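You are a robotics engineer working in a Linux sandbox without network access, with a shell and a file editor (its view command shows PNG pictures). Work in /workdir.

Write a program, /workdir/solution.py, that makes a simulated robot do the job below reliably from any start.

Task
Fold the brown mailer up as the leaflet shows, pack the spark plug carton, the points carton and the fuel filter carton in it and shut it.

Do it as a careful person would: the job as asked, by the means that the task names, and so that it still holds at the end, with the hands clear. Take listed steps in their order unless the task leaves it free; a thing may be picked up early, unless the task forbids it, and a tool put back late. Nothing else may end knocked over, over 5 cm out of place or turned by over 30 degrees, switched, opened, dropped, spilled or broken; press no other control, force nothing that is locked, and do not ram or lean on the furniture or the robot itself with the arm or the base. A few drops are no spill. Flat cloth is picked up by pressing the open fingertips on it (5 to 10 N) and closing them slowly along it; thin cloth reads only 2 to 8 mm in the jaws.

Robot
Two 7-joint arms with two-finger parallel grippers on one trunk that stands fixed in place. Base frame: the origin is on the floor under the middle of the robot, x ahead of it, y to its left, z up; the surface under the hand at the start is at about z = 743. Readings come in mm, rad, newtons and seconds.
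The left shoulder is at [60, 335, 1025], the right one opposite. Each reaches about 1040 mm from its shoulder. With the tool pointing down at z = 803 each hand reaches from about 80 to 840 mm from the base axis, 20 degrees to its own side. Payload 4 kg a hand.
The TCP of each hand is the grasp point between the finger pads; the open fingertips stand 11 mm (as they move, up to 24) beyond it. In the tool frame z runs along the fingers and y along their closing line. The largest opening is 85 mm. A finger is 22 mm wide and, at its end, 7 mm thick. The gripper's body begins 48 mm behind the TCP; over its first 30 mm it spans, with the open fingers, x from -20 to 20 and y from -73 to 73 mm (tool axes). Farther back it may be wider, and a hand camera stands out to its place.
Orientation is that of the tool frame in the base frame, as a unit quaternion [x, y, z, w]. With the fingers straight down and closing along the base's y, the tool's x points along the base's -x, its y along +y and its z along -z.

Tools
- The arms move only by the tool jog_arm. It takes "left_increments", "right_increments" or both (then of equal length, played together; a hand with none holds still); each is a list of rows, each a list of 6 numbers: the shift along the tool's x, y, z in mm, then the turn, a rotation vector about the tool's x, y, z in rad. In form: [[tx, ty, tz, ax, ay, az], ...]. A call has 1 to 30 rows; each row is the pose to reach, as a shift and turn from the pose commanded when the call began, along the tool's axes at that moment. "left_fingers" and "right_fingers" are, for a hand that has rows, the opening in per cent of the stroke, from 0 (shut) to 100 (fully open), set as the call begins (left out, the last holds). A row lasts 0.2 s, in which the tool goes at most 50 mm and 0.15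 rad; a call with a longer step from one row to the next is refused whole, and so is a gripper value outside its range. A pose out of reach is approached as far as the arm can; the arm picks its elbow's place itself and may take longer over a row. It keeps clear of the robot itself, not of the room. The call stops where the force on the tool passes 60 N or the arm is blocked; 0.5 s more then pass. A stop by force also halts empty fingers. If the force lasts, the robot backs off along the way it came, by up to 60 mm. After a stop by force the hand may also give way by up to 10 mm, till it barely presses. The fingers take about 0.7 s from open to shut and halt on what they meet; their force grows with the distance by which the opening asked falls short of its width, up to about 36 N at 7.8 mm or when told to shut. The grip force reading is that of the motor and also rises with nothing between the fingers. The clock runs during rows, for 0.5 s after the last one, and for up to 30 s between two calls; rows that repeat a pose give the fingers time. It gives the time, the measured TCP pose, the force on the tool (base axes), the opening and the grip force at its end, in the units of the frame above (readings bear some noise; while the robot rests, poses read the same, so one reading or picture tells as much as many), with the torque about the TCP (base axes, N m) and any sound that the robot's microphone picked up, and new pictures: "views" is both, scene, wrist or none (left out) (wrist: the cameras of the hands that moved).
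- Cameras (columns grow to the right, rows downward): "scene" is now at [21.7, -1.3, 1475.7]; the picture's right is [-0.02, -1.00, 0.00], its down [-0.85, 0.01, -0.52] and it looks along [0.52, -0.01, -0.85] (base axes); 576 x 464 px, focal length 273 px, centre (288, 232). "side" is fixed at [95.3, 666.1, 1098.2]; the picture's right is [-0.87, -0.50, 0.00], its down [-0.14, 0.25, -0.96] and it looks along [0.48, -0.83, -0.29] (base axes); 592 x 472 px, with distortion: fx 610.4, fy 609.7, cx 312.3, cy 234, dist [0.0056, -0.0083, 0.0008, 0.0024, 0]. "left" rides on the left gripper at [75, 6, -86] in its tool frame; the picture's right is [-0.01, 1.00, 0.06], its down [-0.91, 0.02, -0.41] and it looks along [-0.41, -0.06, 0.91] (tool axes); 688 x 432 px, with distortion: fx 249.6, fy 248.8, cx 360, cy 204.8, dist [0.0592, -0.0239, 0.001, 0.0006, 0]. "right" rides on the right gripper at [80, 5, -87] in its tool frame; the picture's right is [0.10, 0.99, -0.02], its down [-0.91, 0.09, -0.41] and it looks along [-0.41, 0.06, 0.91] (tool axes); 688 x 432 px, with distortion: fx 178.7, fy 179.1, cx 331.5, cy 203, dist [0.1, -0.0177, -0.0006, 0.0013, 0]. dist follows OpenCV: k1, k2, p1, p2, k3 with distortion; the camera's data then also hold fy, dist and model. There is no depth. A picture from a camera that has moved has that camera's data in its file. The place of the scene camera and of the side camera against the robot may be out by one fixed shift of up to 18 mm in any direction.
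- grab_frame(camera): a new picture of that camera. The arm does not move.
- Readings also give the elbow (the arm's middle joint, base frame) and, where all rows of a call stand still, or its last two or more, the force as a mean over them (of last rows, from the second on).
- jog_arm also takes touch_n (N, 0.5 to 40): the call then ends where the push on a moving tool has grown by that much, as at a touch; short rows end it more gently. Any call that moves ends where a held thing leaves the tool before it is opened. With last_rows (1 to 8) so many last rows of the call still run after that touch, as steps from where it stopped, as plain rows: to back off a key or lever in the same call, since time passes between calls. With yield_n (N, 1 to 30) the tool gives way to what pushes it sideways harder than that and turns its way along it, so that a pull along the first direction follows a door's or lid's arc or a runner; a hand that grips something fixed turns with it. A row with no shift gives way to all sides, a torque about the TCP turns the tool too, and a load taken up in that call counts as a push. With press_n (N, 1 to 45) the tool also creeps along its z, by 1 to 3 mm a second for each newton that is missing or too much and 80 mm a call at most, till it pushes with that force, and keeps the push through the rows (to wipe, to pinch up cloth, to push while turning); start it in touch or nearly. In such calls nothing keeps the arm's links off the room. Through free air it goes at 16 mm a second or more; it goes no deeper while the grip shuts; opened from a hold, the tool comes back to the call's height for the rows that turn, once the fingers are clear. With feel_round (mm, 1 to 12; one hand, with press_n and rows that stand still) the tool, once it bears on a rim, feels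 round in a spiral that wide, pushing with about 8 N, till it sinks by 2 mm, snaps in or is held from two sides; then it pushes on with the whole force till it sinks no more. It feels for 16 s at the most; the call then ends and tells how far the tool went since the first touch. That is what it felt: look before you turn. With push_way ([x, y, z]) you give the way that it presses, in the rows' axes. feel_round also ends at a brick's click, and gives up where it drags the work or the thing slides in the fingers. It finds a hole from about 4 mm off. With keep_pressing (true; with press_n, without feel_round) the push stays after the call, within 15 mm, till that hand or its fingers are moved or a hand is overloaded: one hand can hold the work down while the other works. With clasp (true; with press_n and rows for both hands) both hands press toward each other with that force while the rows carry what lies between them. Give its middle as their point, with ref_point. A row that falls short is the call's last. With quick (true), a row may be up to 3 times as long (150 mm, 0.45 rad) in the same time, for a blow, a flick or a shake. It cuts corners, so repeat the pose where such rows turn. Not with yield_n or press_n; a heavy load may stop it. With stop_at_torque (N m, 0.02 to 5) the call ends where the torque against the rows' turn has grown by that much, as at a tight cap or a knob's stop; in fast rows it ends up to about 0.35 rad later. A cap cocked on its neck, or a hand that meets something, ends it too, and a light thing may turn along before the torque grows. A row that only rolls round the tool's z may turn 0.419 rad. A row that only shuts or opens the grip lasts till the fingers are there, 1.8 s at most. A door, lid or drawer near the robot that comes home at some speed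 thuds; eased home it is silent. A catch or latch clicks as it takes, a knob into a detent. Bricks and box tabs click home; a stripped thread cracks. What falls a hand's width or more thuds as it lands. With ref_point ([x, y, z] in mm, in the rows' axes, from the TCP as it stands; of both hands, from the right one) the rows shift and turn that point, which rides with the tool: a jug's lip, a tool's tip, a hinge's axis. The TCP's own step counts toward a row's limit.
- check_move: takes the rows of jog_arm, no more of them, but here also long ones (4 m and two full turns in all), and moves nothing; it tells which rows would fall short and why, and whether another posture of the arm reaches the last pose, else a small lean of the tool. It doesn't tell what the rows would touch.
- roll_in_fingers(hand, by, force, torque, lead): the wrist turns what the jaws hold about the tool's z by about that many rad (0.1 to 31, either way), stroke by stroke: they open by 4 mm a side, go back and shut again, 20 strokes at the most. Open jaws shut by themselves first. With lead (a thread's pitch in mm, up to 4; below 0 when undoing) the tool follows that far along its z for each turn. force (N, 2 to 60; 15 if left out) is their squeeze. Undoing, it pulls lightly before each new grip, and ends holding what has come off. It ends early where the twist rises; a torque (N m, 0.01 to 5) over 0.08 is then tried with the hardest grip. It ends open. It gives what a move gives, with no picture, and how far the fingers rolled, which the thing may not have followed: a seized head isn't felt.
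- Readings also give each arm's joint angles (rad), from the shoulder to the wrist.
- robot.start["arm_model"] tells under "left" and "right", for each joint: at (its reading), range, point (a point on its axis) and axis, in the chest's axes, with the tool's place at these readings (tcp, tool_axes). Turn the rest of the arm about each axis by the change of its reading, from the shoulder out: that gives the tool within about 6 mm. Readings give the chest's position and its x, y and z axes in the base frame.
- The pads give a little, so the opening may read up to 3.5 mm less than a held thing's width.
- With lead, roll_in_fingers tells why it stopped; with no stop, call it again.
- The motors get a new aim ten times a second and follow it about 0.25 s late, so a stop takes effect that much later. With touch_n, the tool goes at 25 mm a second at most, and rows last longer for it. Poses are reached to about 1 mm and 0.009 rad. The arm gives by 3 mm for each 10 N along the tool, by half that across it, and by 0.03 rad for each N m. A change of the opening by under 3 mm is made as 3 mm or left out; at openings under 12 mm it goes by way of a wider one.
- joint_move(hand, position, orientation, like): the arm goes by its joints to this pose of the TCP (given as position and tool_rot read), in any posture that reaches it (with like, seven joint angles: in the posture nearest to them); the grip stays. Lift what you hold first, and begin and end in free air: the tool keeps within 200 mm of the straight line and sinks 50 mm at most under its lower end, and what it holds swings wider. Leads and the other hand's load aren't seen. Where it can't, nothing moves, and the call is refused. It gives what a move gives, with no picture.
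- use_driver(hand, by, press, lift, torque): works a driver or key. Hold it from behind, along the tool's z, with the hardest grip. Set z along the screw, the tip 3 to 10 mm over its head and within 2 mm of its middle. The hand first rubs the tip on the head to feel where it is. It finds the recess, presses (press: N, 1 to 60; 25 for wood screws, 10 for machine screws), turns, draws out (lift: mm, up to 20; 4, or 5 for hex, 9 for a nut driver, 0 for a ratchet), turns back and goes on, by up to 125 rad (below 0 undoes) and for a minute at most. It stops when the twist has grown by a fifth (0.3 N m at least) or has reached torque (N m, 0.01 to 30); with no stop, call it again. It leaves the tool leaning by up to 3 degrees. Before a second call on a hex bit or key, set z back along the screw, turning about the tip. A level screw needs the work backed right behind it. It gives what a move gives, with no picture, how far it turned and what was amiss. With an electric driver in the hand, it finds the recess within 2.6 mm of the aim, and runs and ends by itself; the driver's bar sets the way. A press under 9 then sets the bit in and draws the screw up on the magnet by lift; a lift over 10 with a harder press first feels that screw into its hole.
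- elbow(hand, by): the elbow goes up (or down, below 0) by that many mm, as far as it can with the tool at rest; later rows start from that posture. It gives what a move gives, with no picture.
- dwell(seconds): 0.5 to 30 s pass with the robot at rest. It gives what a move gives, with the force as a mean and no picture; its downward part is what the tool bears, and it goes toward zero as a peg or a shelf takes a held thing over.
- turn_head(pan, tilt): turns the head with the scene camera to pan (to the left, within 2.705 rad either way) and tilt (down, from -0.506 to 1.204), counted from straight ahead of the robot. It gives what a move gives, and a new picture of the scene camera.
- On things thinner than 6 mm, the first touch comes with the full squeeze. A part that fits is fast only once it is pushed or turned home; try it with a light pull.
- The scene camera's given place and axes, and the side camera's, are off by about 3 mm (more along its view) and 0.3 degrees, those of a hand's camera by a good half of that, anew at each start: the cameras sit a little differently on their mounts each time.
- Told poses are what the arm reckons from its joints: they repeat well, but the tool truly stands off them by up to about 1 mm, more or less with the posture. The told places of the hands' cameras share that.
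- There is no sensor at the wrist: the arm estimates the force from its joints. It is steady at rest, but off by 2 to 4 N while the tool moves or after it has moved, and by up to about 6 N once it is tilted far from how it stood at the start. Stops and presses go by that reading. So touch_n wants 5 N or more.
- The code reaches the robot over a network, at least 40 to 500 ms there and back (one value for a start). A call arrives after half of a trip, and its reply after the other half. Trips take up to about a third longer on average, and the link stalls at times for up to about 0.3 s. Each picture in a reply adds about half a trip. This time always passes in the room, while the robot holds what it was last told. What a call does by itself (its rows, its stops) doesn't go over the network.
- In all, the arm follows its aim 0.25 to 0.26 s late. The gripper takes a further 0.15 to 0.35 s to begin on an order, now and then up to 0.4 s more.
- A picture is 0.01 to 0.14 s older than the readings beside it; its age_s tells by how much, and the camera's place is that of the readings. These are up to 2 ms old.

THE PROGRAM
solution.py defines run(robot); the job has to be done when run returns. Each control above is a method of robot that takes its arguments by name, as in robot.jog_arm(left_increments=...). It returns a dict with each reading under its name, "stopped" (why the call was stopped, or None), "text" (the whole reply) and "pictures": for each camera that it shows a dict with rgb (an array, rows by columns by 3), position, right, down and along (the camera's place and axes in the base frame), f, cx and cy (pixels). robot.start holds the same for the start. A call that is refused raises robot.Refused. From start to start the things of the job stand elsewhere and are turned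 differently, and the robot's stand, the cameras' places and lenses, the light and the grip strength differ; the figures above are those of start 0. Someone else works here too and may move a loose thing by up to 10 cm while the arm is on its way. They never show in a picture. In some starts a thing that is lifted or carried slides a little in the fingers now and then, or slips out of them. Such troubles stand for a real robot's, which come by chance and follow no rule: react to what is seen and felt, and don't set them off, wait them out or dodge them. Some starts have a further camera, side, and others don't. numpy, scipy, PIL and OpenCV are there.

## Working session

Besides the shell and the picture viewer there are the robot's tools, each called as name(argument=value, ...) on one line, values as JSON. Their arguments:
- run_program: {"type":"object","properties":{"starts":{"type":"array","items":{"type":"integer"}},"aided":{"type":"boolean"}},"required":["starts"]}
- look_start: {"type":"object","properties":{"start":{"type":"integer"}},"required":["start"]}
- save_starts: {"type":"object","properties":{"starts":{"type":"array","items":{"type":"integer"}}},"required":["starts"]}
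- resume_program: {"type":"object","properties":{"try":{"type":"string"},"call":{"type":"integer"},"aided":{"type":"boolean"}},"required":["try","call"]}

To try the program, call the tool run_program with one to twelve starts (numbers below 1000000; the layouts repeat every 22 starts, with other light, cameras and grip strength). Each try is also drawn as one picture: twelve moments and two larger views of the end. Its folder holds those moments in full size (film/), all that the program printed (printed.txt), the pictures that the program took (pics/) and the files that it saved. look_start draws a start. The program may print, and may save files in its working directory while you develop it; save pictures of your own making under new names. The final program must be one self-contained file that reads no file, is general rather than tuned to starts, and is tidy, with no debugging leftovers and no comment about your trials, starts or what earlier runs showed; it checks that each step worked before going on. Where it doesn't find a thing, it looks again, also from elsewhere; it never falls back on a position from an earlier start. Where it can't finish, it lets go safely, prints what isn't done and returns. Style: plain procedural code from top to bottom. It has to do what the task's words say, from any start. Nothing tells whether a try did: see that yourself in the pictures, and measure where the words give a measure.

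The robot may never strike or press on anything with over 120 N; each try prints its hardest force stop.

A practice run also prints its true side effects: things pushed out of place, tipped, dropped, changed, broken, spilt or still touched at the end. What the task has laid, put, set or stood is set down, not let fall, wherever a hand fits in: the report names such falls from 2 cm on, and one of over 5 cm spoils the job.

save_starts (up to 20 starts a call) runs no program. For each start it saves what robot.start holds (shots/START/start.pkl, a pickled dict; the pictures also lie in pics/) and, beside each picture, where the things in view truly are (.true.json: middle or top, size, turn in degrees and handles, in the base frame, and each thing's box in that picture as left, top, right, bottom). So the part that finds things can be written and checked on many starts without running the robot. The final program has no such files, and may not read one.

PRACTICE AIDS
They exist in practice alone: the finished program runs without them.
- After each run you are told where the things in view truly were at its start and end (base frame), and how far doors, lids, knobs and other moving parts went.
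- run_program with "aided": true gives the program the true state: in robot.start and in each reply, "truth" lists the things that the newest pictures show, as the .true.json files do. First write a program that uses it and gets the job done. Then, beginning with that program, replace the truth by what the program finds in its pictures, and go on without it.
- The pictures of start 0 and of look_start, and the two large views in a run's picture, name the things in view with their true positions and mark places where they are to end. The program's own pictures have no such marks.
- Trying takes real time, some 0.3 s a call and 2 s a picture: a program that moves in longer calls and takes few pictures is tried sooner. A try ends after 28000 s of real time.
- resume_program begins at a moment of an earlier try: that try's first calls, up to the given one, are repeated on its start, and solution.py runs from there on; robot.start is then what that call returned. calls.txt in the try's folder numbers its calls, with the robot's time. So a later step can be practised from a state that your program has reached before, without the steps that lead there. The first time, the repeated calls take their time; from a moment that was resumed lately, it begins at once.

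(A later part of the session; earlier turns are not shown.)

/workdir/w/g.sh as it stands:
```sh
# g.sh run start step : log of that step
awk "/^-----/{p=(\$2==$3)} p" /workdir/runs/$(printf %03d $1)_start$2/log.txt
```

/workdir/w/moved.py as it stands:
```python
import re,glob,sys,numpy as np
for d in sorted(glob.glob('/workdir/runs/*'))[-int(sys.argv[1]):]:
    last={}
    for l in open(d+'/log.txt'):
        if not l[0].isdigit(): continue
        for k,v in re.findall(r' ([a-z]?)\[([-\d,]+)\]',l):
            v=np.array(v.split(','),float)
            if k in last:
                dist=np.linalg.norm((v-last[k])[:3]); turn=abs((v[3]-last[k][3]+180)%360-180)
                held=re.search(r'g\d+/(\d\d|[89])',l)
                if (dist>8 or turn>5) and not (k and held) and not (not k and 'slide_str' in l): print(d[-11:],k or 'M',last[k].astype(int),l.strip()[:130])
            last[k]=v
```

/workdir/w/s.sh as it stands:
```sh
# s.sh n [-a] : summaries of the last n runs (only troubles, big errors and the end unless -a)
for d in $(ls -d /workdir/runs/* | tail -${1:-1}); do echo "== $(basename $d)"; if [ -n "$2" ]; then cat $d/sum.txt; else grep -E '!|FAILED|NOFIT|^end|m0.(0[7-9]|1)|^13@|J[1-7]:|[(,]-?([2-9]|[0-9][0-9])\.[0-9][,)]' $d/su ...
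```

run_program(starts=[13,14,16,17,18,19,20,21], aided=true)

```text
start 13: the program ran to its end; ended at 936 s after 556 calls; force stops 0; side effects: none; picture: runs/064_start13/film.png
truly, at the start (base frame, mm): brown mailer middle [541.0, -2.0, 746.0], turned -162.0 degrees; spark plug carton middle [672.0, -354.0, 757.0], turned -133.0 degrees; brown mailer inside top [543.0, -5.0, 747.0], turned -162.0 degrees; points carton middle [489.0, -354.0, 756.0], turned 1.0 degrees; fuel filter carton middle [589.0, 348.0, 757.0], turned -150.0 degrees; brown mailer right lid wing middle [493.0, -197.0, 746.0], turned to 0.0 degrees (shut 90.0, open 0.0); brown mailer front wall middle [514.0, 79.0, 746.0], turned to 0.0 degrees (shut 90.0, open 0.0); brown mailer left front ear middle [628.0, 116.0, 746.0], turned to -0.0 degrees (shut 90.0, open 0.0); brown mailer right back ear middle [454.0, -119.0, 746.0], turned to 0.0 degrees (shut 90.0, open 0.0); brown mailer tuck flap middle [620.0, -238.0, 746.0], turned to -0.0 degrees (shut 90.0, open 0.0); brown mailer lid middle [595.0, -162.0, 746.0], turned to -0.0 degrees (shut 90.0, open 0.0); brown mailer right front ear middle [401.0, 40.0, 746.0], turned to -0.0 degrees (shut 90.0, open 0.0); brown mailer back wall middle [569.0, -83.0, 746.0], turned to -0.0 degrees (shut 90.0, open 0.0); brown mailer left outer wall middle [662.0, 39.0, 746.0], turned to -0.0 degrees (shut 90.0, open 0.0); brown mailer left wall top middle [693.0, 49.0, 746.0], turned to 0.0 degrees (shut 90.0, open 0.0); brown mailer right outer wall middle [420.0, -42.0, 746.0], turned to -0.0 degrees (shut 90.0, open 0.0)
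truly, at the end (base frame, mm): brown mailer middle [533.0, 20.0, 746.0], turned 93.0 degrees; brown mailer right wall top middle [528.0, 115.0, 804.0], turned to 94.2 degrees (shut 90.0, open 0.0); brown mailer left wall top middle [537.0, -75.0, 804.0], turned to 94.4 degrees (shut 90.0, open 0.0); brown mailer right outer wall middle [528.0, 118.0, 775.0], turned to 89.5 degrees (shut 90.0, open 0.0); brown mailer left outer wall middle [537.0, -78.0, 775.0], turned to 89.5 degrees (shut 90.0, open 0.0); brown mailer right lid wing middle [528.0, 104.0, 781.0], turned to 97.8 degrees (shut 90.0, open 0.0); brown mailer right inner wall middle [528.0, 111.0, 775.0], turned to 85.1 degrees (shut 90.0, open 0.0); brown mailer left lid wing middle [536.0, -64.0, 781.0], turned to 97.1 degrees (shut 90.0, open 0.0); brown mailer left inner wall middle [537.0, -71.0, 775.0], turned to 84.9 degrees (shut 90.0, open 0.0); brown mailer left front ear middle [569.0, -73.0, 774.0], turned to 89.5 degrees (shut 90.0, open 0.0); brown mailer lid middle [532.0, 20.0, 802.0], turned to 91.1 degrees (shut 90.0, open 0.0); brown mailer back wall middle [477.0, 17.0, 775.0], turned to 91.2 degrees (shut 90.0, open 0.0); brown mailer tuck flap middle [586.0, 23.0, 774.0], turned to 88.4 degrees (shut 90.0, open 0.0); brown mailer front wall middle [589.0, 23.0, 775.0], turned to 89.2 degrees (shut 90.0, open 0.0); leaflet middle [930.0, 0.0, 877.0], turned -91.0 degrees
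truly, parts that move: brown mailer right lid wing turns from 90 (shut) to 0 (open) degrees: 0 at the start, -0.2 to 172 on the way, 97.8 at the end; brown mailer front wall turns from 90 (shut) to 0 (open) degrees: 0 at the start, 0 to 160.8 on the way, 89.2 at the end; brown mailer left front ear turns from 90 (shut) to 0 (open) degrees: -0 at the start, -77.7 to 161.9 on the way, 89.5 at the end; brown mailer right back ear turns from 90 (shut) to 0 (open) degrees: 0 at the start, -78.8 to 164.1 on the way, 89.5 at the end; brown mailer tuck flap turns from 90 (shut) to 0 (open) degrees: -0 at the start, -1 to 114.1 on the way, 88.4 at the end; brown mailer lid turns from 90 (shut) to 0 (open) degrees: -0 at the start, -83.3 to 91.1 on the way, 91.1 at the end; brown mailer right front ear turns from 90 (shut) to 0 (open) degrees: -0 at the start, -77.7 to 161.7 on the way, 89.5 at the end; brown mailer back wall turns from 90 (shut) to 0 (open) degrees: -0 at the start, -0 to 161.1 on the way, 91.2 at the end

start 14: the program ran to its end; ended at 945 s after 545 calls; force stops 0; side effects: none; picture: runs/064_start14/film.png
truly, at the start (base frame, mm): brown mailer middle [575.0, -9.0, 741.0], turned -53.0 degrees; spark plug carton middle [439.0, -237.0, 752.0], turned -61.0 degrees; brown mailer inside top [578.0, -7.0, 743.0], turned -53.0 degrees; points carton middle [597.0, 291.0, 751.0], turned 27.0 degrees; fuel filter carton middle [637.0, -341.0, 753.0], turned -105.0 degrees; brown mailer left inner wall middle [459.0, 144.0, 741.0], turned to 0.0 degrees (shut 90.0, open 0.0); brown mailer left wall top middle [478.0, 119.0, 741.0], turned to 0.0 degrees (shut 90.0, open 0.0); brown mailer left back ear middle [570.0, 137.0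, 741.0], turned to 0.0 degrees (shut 90.0, open 0.0); brown mailer left outer wall middle [498.0, 93.0, 741.0], turned to -0.0 degrees (shut 90.0, open 0.0); brown mailer left lid wing middle [646.0, 180.0, 741.0], turned to 0.0 degrees (shut 90.0, open 0.0); brown mailer right front ear middle [580.0, -155.0, 741.0], turned to -0.0 degrees (shut 90.0, open 0.0); brown mailer left front ear middle [435.0, 36.0, 741.0], turned to -0.0 degrees (shut 90.0, open 0.0); brown mailer back wall middle [643.0, 43.0, 741.0], turned to -0.0 degrees (shut 90.0, open 0.0); brown mailer front wall middle [507.0, -60.0, 741.0], turned to 0.0 degrees (shut 90.0, open 0.0); brown mailer lid middle [710.0, 93.0, 741.0], turned to -0.0 degrees (shut 90.0, open 0.0); brown mailer right wall top middle [671.0, -137.0, 741.0], turned to 0.0 degrees (shut 90.0, open 0.0)
truly, at the end (base frame, mm): brown mailer right wall top middle [541.0, 74.0, 799.0], turned to 92.9 degrees (shut 90.0, open 0.0); brown mailer left wall top middle [534.0, -116.0, 799.0], turned to 93.7 degrees (shut 90.0, open 0.0); brown mailer right outer wall middle [541.0, 77.0, 771.0], turned to 89.5 degrees (shut 90.0, open 0.0); brown mailer left outer wall middle [534.0, -120.0, 771.0], turned to 89.5 degrees (shut 90.0, open 0.0); brown mailer right lid wing middle [540.0, 63.0, 776.0], turned to 97.3 degrees (shut 90.0, open 0.0); brown mailer right inner wall middle [541.0, 70.0, 770.0], turned to 86.4 degrees (shut 90.0, open 0.0); brown mailer left lid wing middle [534.0, -106.0, 776.0], turned to 96.9 degrees (shut 90.0, open 0.0); brown mailer left inner wall middle [534.0, -113.0, 770.0], turned to 85.6 degrees (shut 90.0, open 0.0); brown mailer lid middle [537.0, -21.0, 797.0], turned to 91.2 degrees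 (shut 90.0, open 0.0); brown mailer back wall middle [481.0, -19.0, 770.0], turned to 91.2 degrees (shut 90.0, open 0.0); brown mailer tuck flap middle [591.0, -23.0, 769.0], turned to 88.4 degrees (shut 90.0, open 0.0); brown mailer front wall middle [594.0, -23.0, 770.0], turned to 89.2 degrees (shut 90.0, open 0.0); leaflet middle [925.0, -31.0, 872.0], turned -94.0 degrees
truly, parts that move: brown mailer left inner wall turns from 90 (shut) to 0 (open) degrees: 0 at the start, 0 to 110.4 on the way, 85.6 at the end; brown mailer left wall top turns from 90 (shut) to 0 (open) degrees: 0 at the start, 0 to 98.4 on the way, 93.7 at the end; brown mailer left back ear turns from 90 (shut) to 0 (open) degrees: 0 at the start, -78.3 to 164.1 on the way, 89.5 at the end; brown mailer left outer wall turns from 90 (shut) to 0 (open) degrees: -0 at the start, -0.1 to 90.5 on the way, 89.5 at the end; brown mailer left lid wing turns from 90 (shut) to 0 (open) degrees: 0 at the start, -0.2 to 172 on the way, 96.9 at the end; brown mailer right front ear turns from 90 (shut) to 0 (open) degrees: -0 at the start, -77.9 to 162.5 on the way, 89.5 at the end; brown mailer left front ear turns from 90 (shut) to 0 (open) degrees: -0 at the start, -77.9 to 161 on the way, 89.5 at the end; brown mailer back wall turns from 90 (shut) to 0 (open) degrees: -0 at the start, -0.1 to 160.9 on the way, 91.2 at the end

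start 16: the program ran to its end; ended at 1050 s after 553 calls; force stops 0; side effects: none; picture: runs/064_start16/film.png
truly, at the start (base frame, mm): brown mailer middle [431.0, -1.0, 734.0], turned -74.0 degrees; spark plug carton middle [431.0, -304.0, 745.0], turned -23.0 degrees; brown mailer inside top [435.0, 1.0, 736.0], turned -74.0 degrees; points carton middle [582.0, 307.0, 745.0], turned -120.0 degrees; fuel filter carton middle [534.0, -333.0, 745.0], turned 65.0 degrees; brown mailer left lid wing middle [564.0, 151.0, 734.0], turned to 0.0 degrees (shut 90.0, open 0.0); brown mailer left back ear middle [478.0, 138.0, 734.0], turned to 0.0 degrees (shut 90.0, open 0.0); brown mailer right inner wall middle [485.0, -184.0, 734.0], turned to 0.0 degrees (shut 90.0, open 0.0); brown mailer lid middle [593.0, 47.0, 734.0], turned to -0.0 degrees (shut 90.0, open 0.0); brown mailer back wall middle [513.0, 24.0, 734.0], turned to -0.0 degrees (shut 90.0, open 0.0); brown mailer left outer wall middle [395.0, 122.0, 734.0], turned to -0.0 degrees (shut 90.0, open 0.0); brown mailer left wall top middle [386.0, 153.0, 734.0], turned to 0.0 degrees (shut 90.0, open 0.0); brown mailer left inner wall middle [377.0, 183.0, 734.0], turned to 0.0 degrees (shut 90.0, open 0.0); brown mailer right wall top middle [476.0, -154.0, 734.0], turned to 0.0 degrees (shut 90.0, open 0.0); brown mailer tuck flap middle [670.0, 70.0, 734.0], turned to -0.0 degrees (shut 90.0, open 0.0); brown mailer right outer wall middle [467.0, -123.0, 734.0], turned to -0.0 degrees (shut 90.0, open 0.0)
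truly, at the end (base frame, mm): brown mailer middle [534.0, -4.0, 734.0], turned 86.0 degrees; brown mailer right wall top middle [540.0, 91.0, 792.0], turned to 92.6 degrees (shut 90.0, open 0.0); brown mailer left wall top middle [528.0, -99.0, 792.0], turned to 93.3 degrees (shut 90.0, open 0.0); brown mailer right outer wall middle [540.0, 94.0, 764.0], turned to 89.5 degrees (shut 90.0, open 0.0); brown mailer left outer wall middle [528.0, -103.0, 764.0], turned to 89.5 degrees (shut 90.0, open 0.0); brown mailer right lid wing middle [539.0, 80.0, 769.0], turned to 97.8 degrees (shut 90.0, open 0.0); brown mailer left lid wing middle [529.0, -88.0, 769.0], turned to 98.2 degrees (shut 90.0, open 0.0); brown mailer right inner wall middle [540.0, 87.0, 764.0], turned to 86.7 degrees (shut 90.0, open 0.0); brown mailer left inner wall middle [528.0, -96.0, 764.0], turned to 86.0 degrees (shut 90.0, open 0.0); brown mailer lid middle [534.0, -4.0, 790.0], turned to 91.2 degrees (shut 90.0, open 0.0); brown mailer back wall middle [478.0, -1.0, 764.0], turned to 91.2 degrees (shut 90.0, open 0.0); brown mailer tuck flap middle [588.0, -8.0, 762.0], turned to 88.3 degrees (shut 90.0, open 0.0); brown mailer front wall middle [591.0, -8.0, 763.0], turned to 89.2 degrees (shut 90.0, open 0.0); leaflet middle [826.0, -136.0, 866.0], turned -91.0 degrees
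truly, parts that move: brown mailer left lid wing turns from 90 (shut) to 0 (open) degrees: 0 at the start, 0 to 172 on the way, 98.2 at the end; brown mailer left back ear turns from 90 (shut) to 0 (open) degrees: 0 at the start, -78.9 to 162.9 on the way, 89.5 at the end; brown mailer right inner wall turns from 90 (shut) to 0 (open) degrees: 0 at the start, 0 to 110.4 on the way, 86.7 at the end; brown mailer lid turns from 90 (shut) to 0 (open) degrees: -0 at the start, -83.5 to 91.2 on the way, 91.2 at the end; brown mailer back wall turns from 90 (shut) to 0 (open) degrees: -0 at the start, -0 to 161.3 on the way, 91.2 at the end; brown mailer left outer wall turns from 90 (shut) to 0 (open) degrees: -0 at the start, -0 to 90.5 on the way, 89.5 at the end; brown mailer left wall top turns from 90 (shut) to 0 (open) degrees: 0 at the start, 0 to 98.4 on the way, 93.3 at the end; brown mailer left inner wall turns from 90 (shut) to 0 (open) degrees: 0 at the start, 0 to 110 on the way, 86 at the end

start 17: the program ran to its end; ended at 1072 s after 539 calls; force stops 0; side effects: none; picture: runs/064_start17/film.png
truly, at the start (base frame, mm): brown mailer middle [545.0, -29.0, 742.0], turned 130.0 degrees; spark plug carton middle [729.0, -272.0, 753.0], turned -21.0 degrees; brown mailer inside top [542.0, -31.0, 743.0], turned 130.0 degrees; points carton middle [500.0, -338.0, 752.0], turned -114.0 degrees; fuel filter carton middle [656.0, 284.0, 753.0], turned -167.0 degrees; brown mailer left lid wing middle [484.0, -221.0, 742.0], turned to 0.0 degrees (shut 90.0, open 0.0); brown mailer right inner wall middle [422.0, 118.0, 742.0], turned to 0.0 degrees (shut 90.0, open 0.0); brown mailer right wall top middle [443.0, 94.0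, 742.0], turned to 0.0 degrees (shut 90.0, open 0.0); brown mailer tuck flap middle [354.0, -189.0, 742.0], turned to -0.0 degrees (shut 90.0, open 0.0); brown mailer left back ear middle [558.0, -175.0, 742.0], turned to 0.0 degrees (shut 90.0, open 0.0); brown mailer right outer wall middle [463.0, 69.0, 742.0], turned to -0.0 degrees (shut 90.0, open 0.0); brown mailer lid middle [415.0, -138.0, 742.0], turned to -0.0 degrees (shut 90.0, open 0.0); brown mailer right front ear middle [533.0, 117.0, 742.0], turned to -0.0 degrees (shut 90.0, open 0.0); brown mailer right back ear middle [404.0, 9.0, 742.0], turned to 0.0 degrees (shut 90.0, open 0.0); brown mailer back wall middle [480.0, -84.0, 742.0], turned to -0.0 degrees (shut 90.0, open 0.0); brown mailer left wall top middle [648.0, -151.0, 742.0], turned to 0.0 degrees (shut 90.0, open 0.0)
truly, at the end (base frame, mm): brown mailer right wall top middle [526.0, 129.0, 799.0], turned to 93.0 degrees (shut 90.0, open 0.0); brown mailer left wall top middle [540.0, -61.0, 799.0], turned to 92.7 degrees (shut 90.0, open 0.0); brown mailer right outer wall middle [525.0, 133.0, 771.0], turned to 89.5 degrees (shut 90.0, open 0.0); brown mailer left outer wall middle [540.0, -64.0, 771.0], turned to 89.5 degrees (shut 90.0, open 0.0); brown mailer right lid wing middle [526.0, 118.0, 776.0], turned to 98.4 degrees (shut 90.0, open 0.0); brown mailer right inner wall middle [526.0, 125.0, 771.0], turned to 86.3 degrees (shut 90.0, open 0.0); brown mailer left lid wing middle [539.0, -49.0, 776.0], turned to 99.1 degrees (shut 90.0, open 0.0); brown mailer left inner wall middle [540.0, -57.0, 771.0], turned to 86.6 degrees (shut 90.0, open 0.0); brown mailer lid middle [532.0, 34.0, 797.0], turned to 91.2 degrees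 (shut 90.0, open 0.0); brown mailer back wall middle [477.0, 30.0, 771.0], turned to 91.2 degrees (shut 90.0, open 0.0); brown mailer tuck flap middle [586.0, 38.0, 769.0], turned to 88.4 degrees (shut 90.0, open 0.0); brown mailer front wall middle [590.0, 39.0, 770.0], turned to 89.2 degrees (shut 90.0, open 0.0)
truly, parts that move: brown mailer left lid wing turns from 90 (shut) to 0 (open) degrees: 0 at the start, -0.3 to 172 on the way, 99.1 at the end; brown mailer right inner wall turns from 90 (shut) to 0 (open) degrees: 0 at the start, 0 to 110.3 on the way, 86.3 at the end; brown mailer right wall top turns from 90 (shut) to 0 (open) degrees: 0 at the start, 0 to 94.1 on the way, 93 at the end; brown mailer tuck flap turns from 90 (shut) to 0 (open) degrees: -0 at the start, -1.5 to 114.6 on the way, 88.4 at the end; brown mailer left back ear turns from 90 (shut) to 0 (open) degrees: 0 at the start, -69.7 to 162.2 on the way, 89.5 at the end; brown mailer right outer wall turns from 90 (shut) to 0 (open) degrees: -0 at the start, -0 to 90.9 on the way, 89.5 at the end; brown mailer lid turns from 90 (shut) to 0 (open) degrees: -0 at the start, -83.2 to 91.2 on the way, 91.2 at the end; brown mailer right front ear turns from 90 (shut) to 0 (open) degrees: -0 at the start, -76.5 to 161.2 on the way, 89.5 at the end

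start 18: the program ran to its end; ended at 1114 s after 567 calls; force stops 3, the hardest at 74 N; side effects: none; picture: runs/064_start18/film.png
truly, at the start (base frame, mm): brown mailer middle [440.0, 31.0, 736.0], turned -104.0 degrees; spark plug carton middle [674.0, -297.0, 748.0], turned -139.0 degrees; brown mailer inside top [444.0, 30.0, 738.0], turned -104.0 degrees; points carton middle [400.0, 430.0, 746.0], turned 8.0 degrees; fuel filter carton middle [669.0, -206.0, 747.0], turned 155.0 degrees; brown mailer left inner wall middle [486.0, 217.0, 736.0], turned to 0.0 degrees (shut 90.0, open 0.0); brown mailer left wall top middle [478.0, 187.0, 736.0], turned to 0.0 degrees (shut 90.0, open 0.0); brown mailer left outer wall middle [470.0, 155.0, 736.0], turned to -0.0 degrees (shut 90.0, open 0.0); brown mailer left back ear middle [550.0, 127.0, 736.0], turned to 0.0 degrees (shut 90.0, open 0.0); brown mailer left front ear middle [387.0, 168.0, 736.0], turned to -0.0 degrees (shut 90.0, open 0.0); brown mailer right back ear middle [493.0, -105.0, 736.0], turned to 0.0 degrees (shut 90.0, open 0.0); brown mailer right lid wing middle [579.0, -115.0, 736.0], turned to 0.0 degrees (shut 90.0, open 0.0); brown mailer right inner wall middle [394.0, -155.0, 736.0], turned to 0.0 degrees (shut 90.0, open 0.0); brown mailer right wall top middle [401.0, -124.0, 736.0], turned to 0.0 degrees (shut 90.0, open 0.0); brown mailer right outer wall middle [409.0, -92.0, 736.0], turned to -0.0 degrees (shut 90.0, open 0.0); brown mailer left lid wing middle [631.0, 95.0, 736.0], turned to 0.0 degrees (shut 90.0, open 0.0)
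truly, at the end (base frame, mm): brown mailer middle [531.0, 26.0, 736.0], turned 93.0 degrees; spark plug carton middle [532.0, -31.0, 751.0], turned -177.0 degrees; brown mailer inside top [527.0, 26.0, 738.0], turned 93.0 degrees; points carton middle [505.0, 39.0, 749.0], turned -86.0 degrees; fuel filter carton middle [738.0, -223.0, 747.0], turned 156.0 degrees; brown mailer right lid wing middle [448.0, 105.0, 851.0], turned to 98.0 degrees (shut 90.0, open 0.0); brown mailer left lid wing middle [459.0, -63.0, 850.0], turned to 98.4 degrees (shut 90.0, open 0.0); brown mailer right wall top middle [525.0, 121.0, 794.0], turned to 93.0 degrees (shut 90.0, open 0.0); brown mailer left wall top middle [536.0, -69.0, 794.0], turned to 92.8 degrees (shut 90.0, open 0.0); brown mailer right outer wall middle [525.0, 124.0, 766.0], turned to 89.5 degrees (shut 90.0, open 0.0); brown mailer left outer wall middle [537.0, -73.0, 766.0], turned to 89.5 degrees (shut 90.0, open 0.0); brown mailer right back ear middle [493.0, 119.0, 764.0], turned to 89.5 degrees (shut 90.0, open 0.0); brown mailer right inner wall middle [525.0, 117.0, 765.0], turned to 86.3 degrees (shut 90.0, open 0.0); brown mailer left back ear middle [505.0, -71.0, 764.0], turned to 89.5 degrees (shut 90.0, open 0.0); brown mailer left inner wall middle [536.0, -65.0, 765.0], turned to 86.5 degrees (shut 90.0, open 0.0); brown mailer right front ear middle [557.0, 123.0, 764.0], turned to 89.5 degrees (shut 90.0, open 0.0)
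truly, parts that move: brown mailer left inner wall turns from 90 (shut) to 0 (open) degrees: 0 at the start, 0 to 109.4 on the way, 86.5 at the end; brown mailer left wall top turns from 90 (shut) to 0 (open) degrees: 0 at the start, 0 to 98.4 on the way, 92.8 at the end; brown mailer left outer wall turns from 90 (shut) to 0 (open) degrees: -0 at the start, -0 to 90.5 on the way, 89.5 at the end; brown mailer left back ear turns from 90 (shut) to 0 (open) degrees: 0 at the start, -78.9 to 163 on the way, 89.5 at the end; brown mailer left front ear turns from 90 (shut) to 0 (open) degrees: -0 at the start, -77.6 to 162.7 on the way, 89.5 at the end; brown mailer right back ear turns from 90 (shut) to 0 (open) degrees: 0 at the start, -78.9 to 161.9 on the way, 89.5 at the end; brown mailer right lid wing turns from 90 (shut) to 0 (open) degrees: 0 at the start, 0 to 172 on the way, 98 at the end; brown mailer right inner wall turns from 90 (shut) to 0 (open) degrees: 0 at the start, 0 to 109.5 on the way, 86.3 at the end

start 19: the program ran to its end; ended at 1070 s after 620 calls; force stops 0; side effects: none; picture: runs/064_start19/film.png
truly, at the start (base frame, mm): brown mailer middle [625.0, 1.0, 734.0], turned 88.0 degrees; spark plug carton middle [628.0, 432.0, 744.0], turned 163.0 degrees; brown mailer inside top [621.0, 1.0, 736.0], turned 88.0 degrees; points carton middle [882.0, -221.0, 745.0], turned 72.0 degrees; fuel filter carton middle [601.0, -294.0, 745.0], turned 161.0 degrees; brown mailer right back ear middle [544.0, 123.0, 734.0], turned to 0.0 degrees (shut 90.0, open 0.0); brown mailer right lid wing middle [458.0, 114.0, 734.0], turned to 0.0 degrees (shut 90.0, open 0.0); brown mailer right wall top middle [629.0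, 161.0, 734.0], turned to 0.0 degrees (shut 90.0, open 0.0); brown mailer right outer wall middle [628.0, 128.0, 734.0], turned to -0.0 degrees (shut 90.0, open 0.0); brown mailer right inner wall middle [630.0, 192.0, 734.0], turned to 0.0 degrees (shut 90.0, open 0.0); brown mailer back wall middle [539.0, 3.0, 734.0], turned to -0.0 degrees (shut 90.0, open 0.0); brown mailer lid middle [455.0, 6.0, 734.0], turned to -0.0 degrees (shut 90.0, open 0.0); brown mailer right front ear middle [712.0, 118.0, 734.0], turned to -0.0 degrees (shut 90.0, open 0.0); brown mailer tuck flap middle [375.0, 8.0, 734.0], turned to -0.0 degrees (shut 90.0, open 0.0); brown mailer left back ear middle [537.0, -116.0, 734.0], turned to 0.0 degrees (shut 90.0, open 0.0); brown mailer left inner wall middle [619.0, -191.0, 734.0], turned to 0.0 degrees (shut 90.0, open 0.0)
truly, at the end (base frame, mm): brown mailer middle [637.0, 54.0, 734.0], turned 113.0 degrees; spark plug carton middle [662.0, 0.0, 747.0], turned -157.0 degrees; brown mailer inside top [633.0, 52.0, 736.0], turned 113.0 degrees; points carton middle [608.0, 58.0, 748.0], turned 113.0 degrees; fuel filter carton middle [653.0, 77.0, 748.0], turned 115.0 degrees; brown mailer right lid wing middle [597.0, 129.0, 828.0], turned to 97.4 degrees (shut 90.0, open 0.0); brown mailer left lid wing middle [662.0, -27.0, 828.0], turned to 98.2 degrees (shut 90.0, open 0.0); brown mailer right wall top middle [600.0, 142.0, 792.0], turned to 92.8 degrees (shut 90.0, open 0.0); brown mailer left wall top middle [674.0, -34.0, 792.0], turned to 87.9 degrees (shut 90.0, open 0.0); brown mailer right outer wall middle [599.0, 145.0, 763.0], turned to 89.5 degrees (shut 90.0, open 0.0); brown mailer left outer wall middle [675.0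, -37.0, 763.0], turned to 89.5 degrees (shut 90.0, open 0.0); brown mailer right inner wall middle [601.0, 138.0, 763.0], turned to 86.5 degrees (shut 90.0, open 0.0); brown mailer tuck flap middle [664.0, 65.0, 881.0], turned to 64.7 degrees (shut 90.0, open 0.0); brown mailer lid middle [613.0, 44.0, 839.0], turned to 31.7 degrees (shut 90.0, open 0.0); brown mailer back wall middle [585.0, 32.0, 763.0], turned to 90.9 degrees (shut 90.0, open 0.0); brown mailer front wall middle [689.0, 76.0, 763.0], turned to 89.5 degrees (shut 90.0, open 0.0)
truly, parts that move: brown mailer right back ear turns from 90 (shut) to 0 (open) degrees: 0 at the start, -77.8 to 159.7 on the way, 89.5 at the end; brown mailer right lid wing turns from 90 (shut) to 0 (open) degrees: 0 at the start, 0 to 172 on the way, 97.4 at the end; brown mailer right wall top turns from 90 (shut) to 0 (open) degrees: 0 at the start, 0 to 94.1 on the way, 92.8 at the end; brown mailer right outer wall turns from 90 (shut) to 0 (open) degrees: -0 at the start, -0 to 90.6 on the way, 89.5 at the end; brown mailer right inner wall turns from 90 (shut) to 0 (open) degrees: 0 at the start, 0 to 109.9 on the way, 86.5 at the end; brown mailer back wall turns from 90 (shut) to 0 (open) degrees: -0 at the start, -0 to 160.8 on the way, 90.9 at the end; brown mailer lid turns from 90 (shut) to 0 (open) degrees: -0 at the start, -82.7 to 67.1 on the way, 31.7 at the end; brown mailer right front ear turns from 90 (shut) to 0 (open) degrees: -0 at the start, -78.3 to 165.5 on the way, 89.5 at the end

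start 20: the program ran to its end; ended at 949 s after 526 calls; force stops 0; side effects: none; picture: runs/064_start20/film.png
truly, at the start (base frame, mm): brown mailer middle [448.0, 4.0, 749.0], turned -97.0 degrees; spark plug carton middle [670.0, -175.0, 760.0], turned -158.0 degrees; brown mailer inside top [452.0, 4.0, 750.0], turned -97.0 degrees; points carton middle [623.0, 184.0, 760.0], turned -151.0 degrees; fuel filter carton middle [570.0, -245.0, 761.0], turned -119.0 degrees; brown mailer left inner wall middle [471.0, 194.0, 749.0], turned to 0.0 degrees (shut 90.0, open 0.0); brown mailer left wall top middle [467.0, 163.0, 749.0], turned to 0.0 degrees (shut 90.0, open 0.0); brown mailer left outer wall middle [463.0, 131.0, 749.0], turned to -0.0 degrees (shut 90.0, open 0.0); brown mailer left back ear middle [546.0, 113.0, 749.0], turned to 0.0 degrees (shut 90.0, open 0.0); brown mailer right inner wall middle [424.0, -186.0, 749.0], turned to 0.0 degrees (shut 90.0, open 0.0); brown mailer left front ear middle [379.0, 133.0, 749.0], turned to -0.0 degrees (shut 90.0, open 0.0); brown mailer left lid wing middle [630.0, 90.0, 749.0], turned to 0.0 degrees (shut 90.0, open 0.0); brown mailer right back ear middle [516.0, -125.0, 749.0], turned to 0.0 degrees (shut 90.0, open 0.0); brown mailer right lid wing middle [603.0, -124.0, 749.0], turned to 0.0 degrees (shut 90.0, open 0.0); brown mailer right wall top middle [428.0, -155.0, 749.0], turned to 0.0 degrees (shut 90.0, open 0.0); brown mailer back wall middle [533.0, -7.0, 749.0], turned to -0.0 degrees (shut 90.0, open 0.0)
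truly, at the end (base frame, mm): brown mailer right wall top middle [527.0, 99.0, 807.0], turned to 93.0 degrees (shut 90.0, open 0.0); brown mailer left wall top middle [540.0, -91.0, 807.0], turned to 94.3 degrees (shut 90.0, open 0.0); brown mailer right outer wall middle [527.0, 102.0, 778.0], turned to 89.5 degrees (shut 90.0, open 0.0); brown mailer left outer wall middle [541.0, -95.0, 778.0], turned to 89.5 degrees (shut 90.0, open 0.0); brown mailer right lid wing middle [528.0, 88.0, 784.0], turned to 97.6 degrees (shut 90.0, open 0.0); brown mailer left lid wing middle [539.0, -80.0, 784.0], turned to 98.0 degrees (shut 90.0, open 0.0); brown mailer right inner wall middle [528.0, 95.0, 778.0], turned to 86.3 degrees (shut 90.0, open 0.0); brown mailer left inner wall middle [540.0, -88.0, 778.0], turned to 85.0 degrees (shut 90.0, open 0.0); brown mailer lid middle [534.0, 4.0, 805.0], turned to 91.2 degrees (shut 90.0, open 0.0); brown mailer back wall middle [478.0, 0.0, 778.0], turned to 91.2 degrees (shut 90.0, open 0.0); brown mailer tuck flap middle [588.0, 7.0, 777.0], turned to 88.4 degrees (shut 90.0, open 0.0); brown mailer front wall middle [591.0, 7.0, 778.0], turned to 89.2 degrees (shut 90.0, open 0.0); leaflet middle [873.0, -13.0, 880.0], turned -89.0 degrees
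truly, parts that move: brown mailer left inner wall turns from 90 (shut) to 0 (open) degrees: 0 at the start, 0 to 107.7 on the way, 85 at the end; brown mailer left wall top turns from 90 (shut) to 0 (open) degrees: 0 at the start, 0 to 94.3 on the way, 94.3 at the end; brown mailer left outer wall turns from 90 (shut) to 0 (open) degrees: -0 at the start, -0 to 90.4 on the way, 89.5 at the end; brown mailer left back ear turns from 90 (shut) to 0 (open) degrees: 0 at the start, -77.5 to 163.5 on the way, 89.5 at the end; brown mailer right inner wall turns from 90 (shut) to 0 (open) degrees: 0 at the start, 0 to 109.9 on the way, 86.3 at the end; brown mailer left front ear turns from 90 (shut) to 0 (open) degrees: -0 at the start, -78.8 to 160.9 on the way, 89.5 at the end; brown mailer left lid wing turns from 90 (shut) to 0 (open) degrees: 0 at the start, -0.1 to 172 on the way, 98 at the end; brown mailer right back ear turns from 90 (shut) to 0 (open) degrees: 0 at the start, -77.5 to 162.8 on the way, 89.5 at the end

start 21: the program ran to its end; ended at 937 s after 522 calls; force stops 0; side effects: none; picture: runs/064_start21/film.png
truly, at the start (base frame, mm): brown mailer middle [534.0, 87.0, 750.0], turned 159.0 degrees; spark plug carton middle [533.0, 378.0, 760.0], turned -142.0 degrees; brown mailer inside top [533.0, 83.0, 751.0], turned 159.0 degrees; points carton middle [704.0, -342.0, 761.0], turned -113.0 degrees; fuel filter carton middle [463.0, -318.0, 761.0], turned 126.0 degrees; brown mailer tuck flap middle [445.0, -146.0, 750.0], turned to -0.0 degrees (shut 90.0, open 0.0); brown mailer left lid wing middle [575.0, -111.0, 750.0], turned to 0.0 degrees (shut 90.0, open 0.0); brown mailer right front ear middle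 [452.0, 208.0, 750.0], turned to -0.0 degrees (shut 90.0, open 0.0); brown mailer lid middle [474.0, -71.0, 750.0], turned to -0.0 degrees (shut 90.0, open 0.0); brown mailer front wall middle [565.0, 167.0, 750.0], turned to 0.0 degrees (shut 90.0, open 0.0); brown mailer right outer wall middle [415.0, 132.0, 750.0], turned to -0.0 degrees (shut 90.0, open 0.0); brown mailer right wall top middle [385.0, 144.0, 750.0], turned to -0.0 degrees (shut 90.0, open 0.0); brown mailer right inner wall middle [355.0, 155.0, 750.0], turned to 0.0 degrees (shut 90.0, open 0.0); brown mailer right lid wing middle [372.0, -34.0, 750.0], turned to 0.0 degrees (shut 90.0, open 0.0); brown mailer left back ear middle [616.0, -34.0, 750.0], turned to 0.0 degrees (shut 90.0, open 0.0); brown mailer back wall middle [504.0, 7.0, 750.0], turned to -0.0 degrees (shut 90.0, open 0.0)
truly, at the end (base frame, mm): brown mailer middle [534.0, 49.0, 750.0], turned 93.0 degrees; brown mailer left wall top middle [539.0, -46.0, 807.0], turned to 92.2 degrees (shut 90.0, open 0.0); brown mailer right wall top middle [528.0, 144.0, 807.0], turned to 93.2 degrees (shut 90.0, open 0.0); brown mailer right outer wall middle [528.0, 148.0, 779.0], turned to 89.5 degrees (shut 90.0, open 0.0); brown mailer left outer wall middle [539.0, -49.0, 779.0], turned to 89.5 degrees (shut 90.0, open 0.0); brown mailer right lid wing middle [529.0, 133.0, 784.0], turned to 98.2 degrees (shut 90.0, open 0.0); brown mailer left lid wing middle [538.0, -34.0, 784.0], turned to 98.4 degrees (shut 90.0, open 0.0); brown mailer right inner wall middle [528.0, 141.0, 779.0], turned to 86.1 degrees (shut 90.0, open 0.0); brown mailer left inner wall middle [539.0, -42.0, 779.0], turned to 87.1 degrees (shut 90.0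, open 0.0); brown mailer left front ear middle [571.0, -44.0, 778.0], turned to 89.5 degrees (shut 90.0, open 0.0); brown mailer lid middle [533.0, 49.0, 805.0], turned to 91.2 degrees (shut 90.0, open 0.0); brown mailer back wall middle [478.0, 46.0, 779.0], turned to 91.2 degrees (shut 90.0, open 0.0); brown mailer tuck flap middle [587.0, 52.0, 777.0], turned to 88.4 degrees (shut 90.0, open 0.0); brown mailer front wall middle [590.0, 53.0, 778.0], turned to 89.2 degrees (shut 90.0, open 0.0); leaflet middle [892.0, 38.0, 881.0], turned -89.0 degrees
truly, parts that move: brown mailer tuck flap turns from 90 (shut) to 0 (open) degrees: -0 at the start, -0 to 114.5 on the way, 88.4 at the end; brown mailer left lid wing turns from 90 (shut) to 0 (open) degrees: 0 at the start, 0 to 172 on the way, 98.4 at the end; brown mailer right front ear turns from 90 (shut) to 0 (open) degrees: -0 at the start, -78.3 to 162.1 on the way, 89.5 at the end; brown mailer lid turns from 90 (shut) to 0 (open) degrees: -0 at the start, -83.9 to 91.2 on the way, 91.2 at the end; brown mailer front wall turns from 90 (shut) to 0 (open) degrees: 0 at the start, 0 to 161 on the way, 89.2 at the end; brown mailer right outer wall turns from 90 (shut) to 0 (open) degrees: -0 at the start, -0 to 90.5 on the way, 89.5 at the end; brown mailer right wall top turns from 90 (shut) to 0 (open) degrees: -0 at the start, -0 to 94 on the way, 93.2 at the end; brown mailer right inner wall turns from 90 (shut) to 0 (open) degrees: 0 at the start, 0 to 109.9 on the way, 86.1 at the end
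```

```bash
cd /workdir; sh w/s.sh 8 | grep -v '^13@' | sed -E 's/m0\.0[0-6] err\([^)]*\) //' | cut -c1-200; python w/moved.py 8 | cut -c1-170
```

```text
== 064_start13
end Rwing=98 Lwing=97 s-58,2,14 p15,28,13 f16,-22,14
== 064_start14
7@338 left wing rEL374 front=88/89 back=90/91 lid=-23/-26 Rwing=100/97 
8@371 right wing rEL401 front=88/90 back=90/91 lid=-23/-26 Lwing=98/97 
9@404 tuck flap front=88/90 back=90/89 lid=-39/-40 tuck=61/64 
11@456 pack the points  rEL374 front=88/90 back=90/89 lid=-39/-40 
12@483 pack the fuel fi front=88/90 back=90/89 lid=-39/-40 
end Lwing=97 Rwing=97 s-58,4,14 p16,28,13 f15,-20,15
== 064_start16
2@153 back wall lEL404 lJ4:0.09 rEL371 front=92/93 back=92/91 lid=-39/-39 Rbe=-42/-45 Lbe=-44/-45 
end Lwing=98 Rwing=98 s-58,2,14 p14,24,14 f15,-22,14
== 064_start17
7@334 left wing lEL407 front=89/89 back=89/91 lid=-22/-26 Rwing=99/99 
10@423 pack the spark p lEL389 front=89/90 back=89/90 lid=-39/-40 
11@450 pack the points  lEL384 front=89/90 back=89/90 lid=-39/-40 
12@477 pack the fuel fi lEL388 front=89/90 back=89/90 lid=-39/-40 
end Lwing=99 Rwing=98 s-57,3,14 p15,26,13 f16,-18,14
== 064_start18
8@359 right wing lEL376 rEL371 front=89/90 back=90/91 lid=-23/-25 Lwing=100/98 
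10@416 pack the spark p lEL383 front=89/90 back=90/89 lid=-40/-40 
   ! 499 front=89/90 back=90/89 lid=-40/-40 Did not manage to pack the fuel filter carton.
   !! 503 hover_ove:670 l(511,-18,156) F(-6,-1,-1) g84/1 stopped in row 11 (left hand): the force on the tool passed its limit at 71 N (the readings are from after the stop); the commanded pose is now
   ! 503 front=89/90 back=90/89 lid=-40/-40 Broke off trying to pack the fuel filter carton: a move fell short: stopped in row 11 (left hand): the force on the tool passed its limi
   ! 519 front=89/90 back=90/89 lid=-40/-40 Did not manage to pack the fuel filter carton.
   !! 523 hover_ove:670 l(513,-16,152) F(-3,0,-2) g82/0 stopped in row 11 (left hand): the force on the tool passed its limit at 74 N (the readings are from after the stop); the commanded pose is now 
   ! 523 front=89/90 back=90/89 lid=-40/-40 Broke off trying to pack the fuel filter carton: a move fell short: stopped in row 11 (left hand): the force on the tool passed its limi
   ! 539 front=89/90 back=90/89 lid=-40/-40 Did not manage to pack the fuel filter carton.
   !! 543 hover_ove:670 l(542,1,151) F(-2,1,-1) g86/0 stopped in row 10 (left hand): the force on the tool passed its limit at 60 N (the readings are from after the stop); the commanded pose is now th
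   ! 543 front=89/90 back=90/89 lid=-40/-40 Broke off trying to pack the fuel filter carton: a move fell short: stopped in row 10 (left hand): the force on the tool passed its limi
   ! 559 front=89/90 back=90/89 lid=-40/-40 Did not manage to pack the fuel filter carton.
12@471 pack the fuel fi lEL385 front=89/90 back=90/89 lid=-40/-40 FAILED gave up
end Rwing=98 Lwing=98 tuck=64 lid=-40 s-57,2,15 p14,25,13 f-259,-194,11
== 064_start19
5@198 left side wall front=88/88 back=88/88 lid=-38/-38 Router=90/90 Rtop=46/93 Rinner=90/86 
7@298 left wing lEL421 front=88/89 back=88/91 lid=-20/-26 Rwing=98/98 
   ! 496  Broke off trying to shut the lid: a move fell short: out of reach
   ! 500  The right hand could not draw back: a move fell short: out of reach
   ! 514 front=88/89 back=88/91 lid=36/32 tuck=63/65 Did not manage to shut the lid.
   ! 529 front=88/89 back=88/91 lid=36/32 tuck=63/65 Broke off trying to shut the lid: a move fell short: out of reach
   ! 533 front=88/89 back=88/91 lid=36/32 tuck=63/65 The right hand could not draw back: a move fell short: out of reach
   ! 547 m0.09 err(1.0,-2.0,-0.4,0.2) front=88/90 back=88/91 lid=38/32 tuck=25/65 Did not manage to shut the lid.
   ! 561 m0.09 err(1.0,-2.0,-0.4,0.2) front=88/90 back=88/91 lid=38/32 tuck=25/65 Broke off trying to shut the lid: a move fell short: out of reach
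   ! 565 m0.09 err(1.0,-2.0,-0.4,0.2) front=88/90 back=88/91 lid=38/32 tuck=25/65 The right hand could not draw back: a move fell short: out of reach
   ! 579 front=88/90 back=88/91 lid=36/32 tuck=61/65 Did not manage to shut the lid.
   ! 594 front=88/90 back=88/91 lid=36/32 tuck=61/65 Broke off trying to shut the lid: a move fell short: out of reach
   ! 598 front=88/90 back=88/91 lid=36/32 tuck=61/65 The right hand could not draw back: a move fell short: out of reach
   ! 612 front=88/90 back=88/91 lid=36/32 tuck=60/65 Did not manage to shut the lid.
end Rwing=97 lid=32 tuck=65 Lwing=98 s-59,-2,13 p15,25,14 f15,-24,14
== 064_start20
2@154 back wall lEL377 rEL399 rJ4:0.10 front=92/92 back=90/90 lid=-38/-38 Rbe=-42/-43 Lbe=-41/-43 
end Lwing=98 Rwing=98 s-57,3,14 p15,27,14 f13,-22,15
== 064_start21
end Lwing=98 Rwing=98 s-57,3,13 p15,25,14 f15,-22,14
064_start16 s [ 430 -368  757  -23    0] 435 pick_cart:728 r(-368,82,21) F(0,0,1) g45/0  s[430,-368,745,-23,0]
064_start19 M [563  67 734  89   0] 505 go:483 l(236,8,230) F(1,-1,-1) r(-265,12,230) F(2,0,3) g53/0  [600,61,734,100,0] s[611,3,747,-170,0] p[572,71,748,100,0] f[620
064_start19 s [564   9 747 180   0] 505 go:483 l(236,8,230) F(1,-1,-1) r(-265,12,230) F(2,0,3) g53/0  [600,61,734,100,0] s[611,3,747,-170,0] p[572,71,748,100,0] f[620
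064_start19 p [539  82 748  89   0] 505 go:483 l(236,8,230) F(1,-1,-1) r(-265,12,230) F(2,0,3) g53/0  [600,61,734,100,0] s[611,3,747,-170,0] p[572,71,748,100,0] f[620
064_start19 f [585  81 748  90   0] 505 go:483 l(236,8,230) F(1,-1,-1) r(-265,12,230) F(2,0,3) g53/0  [600,61,734,100,0] s[611,3,747,-170,0] p[572,71,748,100,0] f[620
064_start19 M [596  60 734  99   0] 538 go:483 l(247,-3,230) F(0,-1,0) r(-245,89,230) F(2,-2,0) g51/0  [617,57,734,106,0] s[635,1,747,-164,0] p[588,64,748,106,0] f[63
064_start19 s [ 607    2  747 -171    0] 538 go:483 l(247,-3,230) F(0,-1,0) r(-245,89,230) F(2,-2,0) g51/0  [617,57,734,106,0] s[635,1,747,-164,0] p[588,64,748,106,0] f[6
064_start19 p [568  71 748  99   0] 538 go:483 l(247,-3,230) F(0,-1,0) r(-245,89,230) F(2,-2,0) g51/0  [617,57,734,106,0] s[635,1,747,-164,0] p[588,64,748,106,0] f[63
064_start19 f [617  78 748 101   0] 538 go:483 l(247,-3,230) F(0,-1,0) r(-245,89,230) F(2,-2,0) g51/0  [617,57,734,106,0] s[635,1,747,-164,0] p[588,64,748,106,0] f[63
064_start19 M [617  57 734 106   0] 570 go:483 l(253,-13,230) F(1,-2,0) r(-227,126,230) F(3,-1,2) g52/0  [631,55,734,111,0] s[654,0,747,-159,0] p[602,60,748,111,0] f[
064_start19 s [ 635    1  747 -164    0] 570 go:483 l(253,-13,230) F(1,-2,0) r(-227,126,230) F(3,-1,2) g52/0  [631,55,734,111,0] s[654,0,747,-159,0] p[602,60,748,111,0] f
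064_start19 p [588  64 748 106   0] 570 go:483 l(253,-13,230) F(1,-2,0) r(-227,126,230) F(3,-1,2) g52/0  [631,55,734,111,0] s[654,0,747,-159,0] p[602,60,748,111,0] f[
064_start19 f [635  78 748 108   0] 570 go:483 l(253,-13,230) F(1,-2,0) r(-227,126,230) F(3,-1,2) g52/0  [631,55,734,111,0] s[654,0,747,-159,0] p[602,60,748,111,0] f[
064_start21 p [ 701 -285  761 -116    0] 428 pick_cart:720 r(-400,-149,4) F(-3,0,2) g75/0  p[700,-251,761,-115,0]
```

```bash
cd /workdir && sh w/g.sh 64 18 12 | cut -c1-130 | head -30 | grep -v 'close_vie\|go:'; sh w/g.sh 64 19 13 | grep -E '^49[2-6]' | cut -c1-260;  sh w/g.sh 64 19 6 | grep -E 'lock_side|fold_side|squeeze' | cut -c1-110; sh w/g.sh 64 16 10 | grep -E '^43[0-6]' | cut -c1-110
```

```text
----- 12 pack the fuel filter carton
472 hover_ove:669 l(234,-45,230) F(0,1,-3) r(-266,-14,230) F(2,-2,-2)  
473 hover_ove:670 r(-263,-171,119) F(3,1,0) g85/0  
   carton fuel filter err(-1.5,-3.0,-0.5) size 67.2,36.0 / [67.0, 33.0, 24.0]
475 hover_ove:670 r(-263,-169,63) F(1,-1,1) g85/0  
   carton fuel filter err(-2.0,-3.0,-0.5) size 66.4,35.2 / [67.0, 33.0, 24.0]
477 pick_cart:718 r(-264,-192,31) F(3,-1,1) g85/0  
478 pick_cart:720 r(-265,-190,-1) F(2,-2,1) g85/0  
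479 pick_cart:722 r(-265,-190,0) F(1,-1,4) g66/8  
480 pick_cart:725 r(-265,-190,11) F(2,0,0) g66/8  f[737,-224,758,155,0]
481 pack_cart:1197 r(-265,-190,99) F(2,1,-2) g66/8  f[736,-224,846,155,0]
482 pack_cart:1198 l(180,10,160) F(1,-2,-3) r(-200,-19,101) F(2,-2,0) g66/9  f[564,-173,845,93,3]
   fit m0.01 err(-0.5,-2.5,-0.7,0.0) front=89/90 back=90/89 lid=-42/-40
485 pack_cart:1202 r(16,-20,82) F(3,1,0) g66/8  f[553,42,826,93,3]
486 pack_cart:1208 r(-199,-20,103) F(3,0,0) g66/8  f[565,-173,848,94,3]
487 pack_cart:1210 r(-262,-193,23) F(1,1,1) g66/8  f[738,-223,767,156,3]
488 set_down:735 r(-261,-194,3) F(3,0,4) g66/8  f[739,-223,747,156,2]
489 set_down:736 r(-262,-193,2) F(1,-1,1) g76/0  f[738,-223,747,156,0]
490 pack_cart:1212 r(-262,-192,123) F(1,0,0) g76/0  
   fit m0.02 err(-1.5,-1.5,-0.7,0.4) front=89/90 back=90/89 lid=-40/-40
   carton fuel filter err(-203.0,921.5,-58.2) size 211.6,158.4 / [67.0, 33.0, 24.0]
##    ! 499 m0.02 err(-1.5,-1.5,-0.7,0.4) front=89/90 back=90/89 lid=-40/-40 Did not manage to pack the fuel filter carton.
502 hover_ove:669 l(233,-44,230) F(-3,-2,-3) r(-267,-15,229) F(3,0,0)  
##    !! 503 hover_ove:670 l(511,-18,156) F(-6,-1,-1) g84/1 stopped in row 11 (left hand): the force on the tool passed its limit 
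503 hover_ove:670 l(511,-18,156) F(-6,-1,-1) g84/1 stopped in row 11 (left hand): the force on the tool passed its limit at 71 N (
492 shut_lid:1251 r(-15,-29,102) F(2,2,2) g58/1  lid=54
493 shut_lid:1254 r(-15,-31,97) F(1,-2,2) g58/1  tuck=70 lid=56
494 shut_lid:1254 r(-15,-27,96) F(3,-2,2) g50/2  tuck=91
495 shut_lid:1254 r(-15,-23,97) F(2,-2,4) g41/2  tuck=110 lid=58
496 shut_lid:1255 r(-15,-26,83) F(4,-4,3) g41/2 J4=0.04 J6=1.94 right hand out of reach, approached as far as the arm can: row 5 (row 5: joint 4 at its end (1 is at the shoulder); short by 6.0 mm and 0.052 rad) tuck=113 lid=67
256 lock_side:1063 r(-174,-1,53) F(4,-1,0) g46/0  
257 lock_side:1064 r(-78,-1,39) F(1,-1,2) g46/0  Linner=48 Ltop=72 Louter=88
258 lock_side:1065 r(-87,0,38) F(1,1,2) g26/1  Ltop=84 Linner=59
259 lock_side:1066 r(-90,-2,31) F(1,7,23) g19/12  Ltop=96 Linner=64
260 lock_side:1068 r(-90,-2,30) F(0,6,22) g19/23  Ltop=95 Linner=67
261 lock_side:1069 r(-90,-2,30) F(5,3,14) g19/23  
262 lock_side:1070 r(-90,-2,30) F(5,3,13) g18/43  Ltop=91 Linner=72
263 squeeze:190 r(-90,-2,30) F(5,2,14) g18/44  
264 squeeze:190 r(-90,-2,30) F(5,2,14) g18/44  
265 squeeze:190 r(-91,-2,30) F(5,2,14) g18/44  Linner=74
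266 squeeze:190 r(-91,-2,30) F(5,2,14) g18/44  Ltop=90
267 squeeze:190 r(-91,-2,30) F(5,2,14) g18/43  
268 lock_side:1072 r(-91,-2,30) F(-3,18,56) g18/43  Linner=76
269 lock_side:1073 r(-91,-2,30) F(6,-1,4) g17/44  Ltop=87
270 lock_side:1068 r(-91,-2,31) F(1,2,2) g16/11  Ltop=84 Linner=83
271 lock_side:1069 r(-91,-2,31) F(1,6,16) g16/11  
272 lock_side:1070 r(-92,-2,31) F(3,3,14) g16/44  Ltop=80 Linner=88
273 squeeze:190 r(-92,-2,31) F(3,3,14) g16/44  
274 squeeze:190 r(-92,-2,31) F(3,3,14) g15/44  
275 squeeze:190 r(-92,-2,31) F(3,3,14) g15/43  Linner=90
276 squeeze:190 r(-92,-3,31) F(2,3,14) g15/44  Ltop=78
277 squeeze:190 r(-92,-3,31) F(2,3,14) g15/44  
278 lock_side:1072 r(-92,-3,31) F(-5,17,56) g14/44  Ltop=74 Linner=96 Louter=90
279 lock_side:1073 r(-95,-2,31) F(1,2,6) g9/31  Linner=107
280 lock_side:1068 r(-95,-2,32) F(2,0,0) g14/0  Ltop=76 Linner=103
281 lock_side:1069 r(-94,-1,22) F(3,0,0) g14/0  
282 lock_side:1070 r(-95,-1,23) F(1,1,3) g9/44  
283 squeeze:190 r(-95,-1,23) F(1,2,3) g9/44  
284 lock_side:1072 r(-95,-1,22) F(-7,17,44) g9/44  
285 lock_side:1073 r(-95,-1,22) F(1,2,5) g9/44  Ltop=78
286 lock_side:1076 r(-95,-1,22) F(2,-1,1) g22/0  Linner=100
287 lock_side:1077 r(-90,-1,73) F(2,-1,-1) g22/0  
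431 pick_cart:718 r(-369,83,35) F(2,0,0) g45/0  
432 pick_cart:720 r(-368,82,9) F(1,0,0) g45/0  
433 pick_cart:722 r(-369,82,9) F(0,0,0) g24/9  s[430,-369,745,-23,0]
434 pick_cart:725 r(-368,82,21) F(0,0,0) g24/8  s[430,-368,757,-23,0]
435 pick_cart:728 r(-368,82,21) F(0,0,1) g45/0  s[430,-368,745,-23,0]
436 pick_cart:729 r(-369,82,129) F(2,0,-1) g45/0  
```

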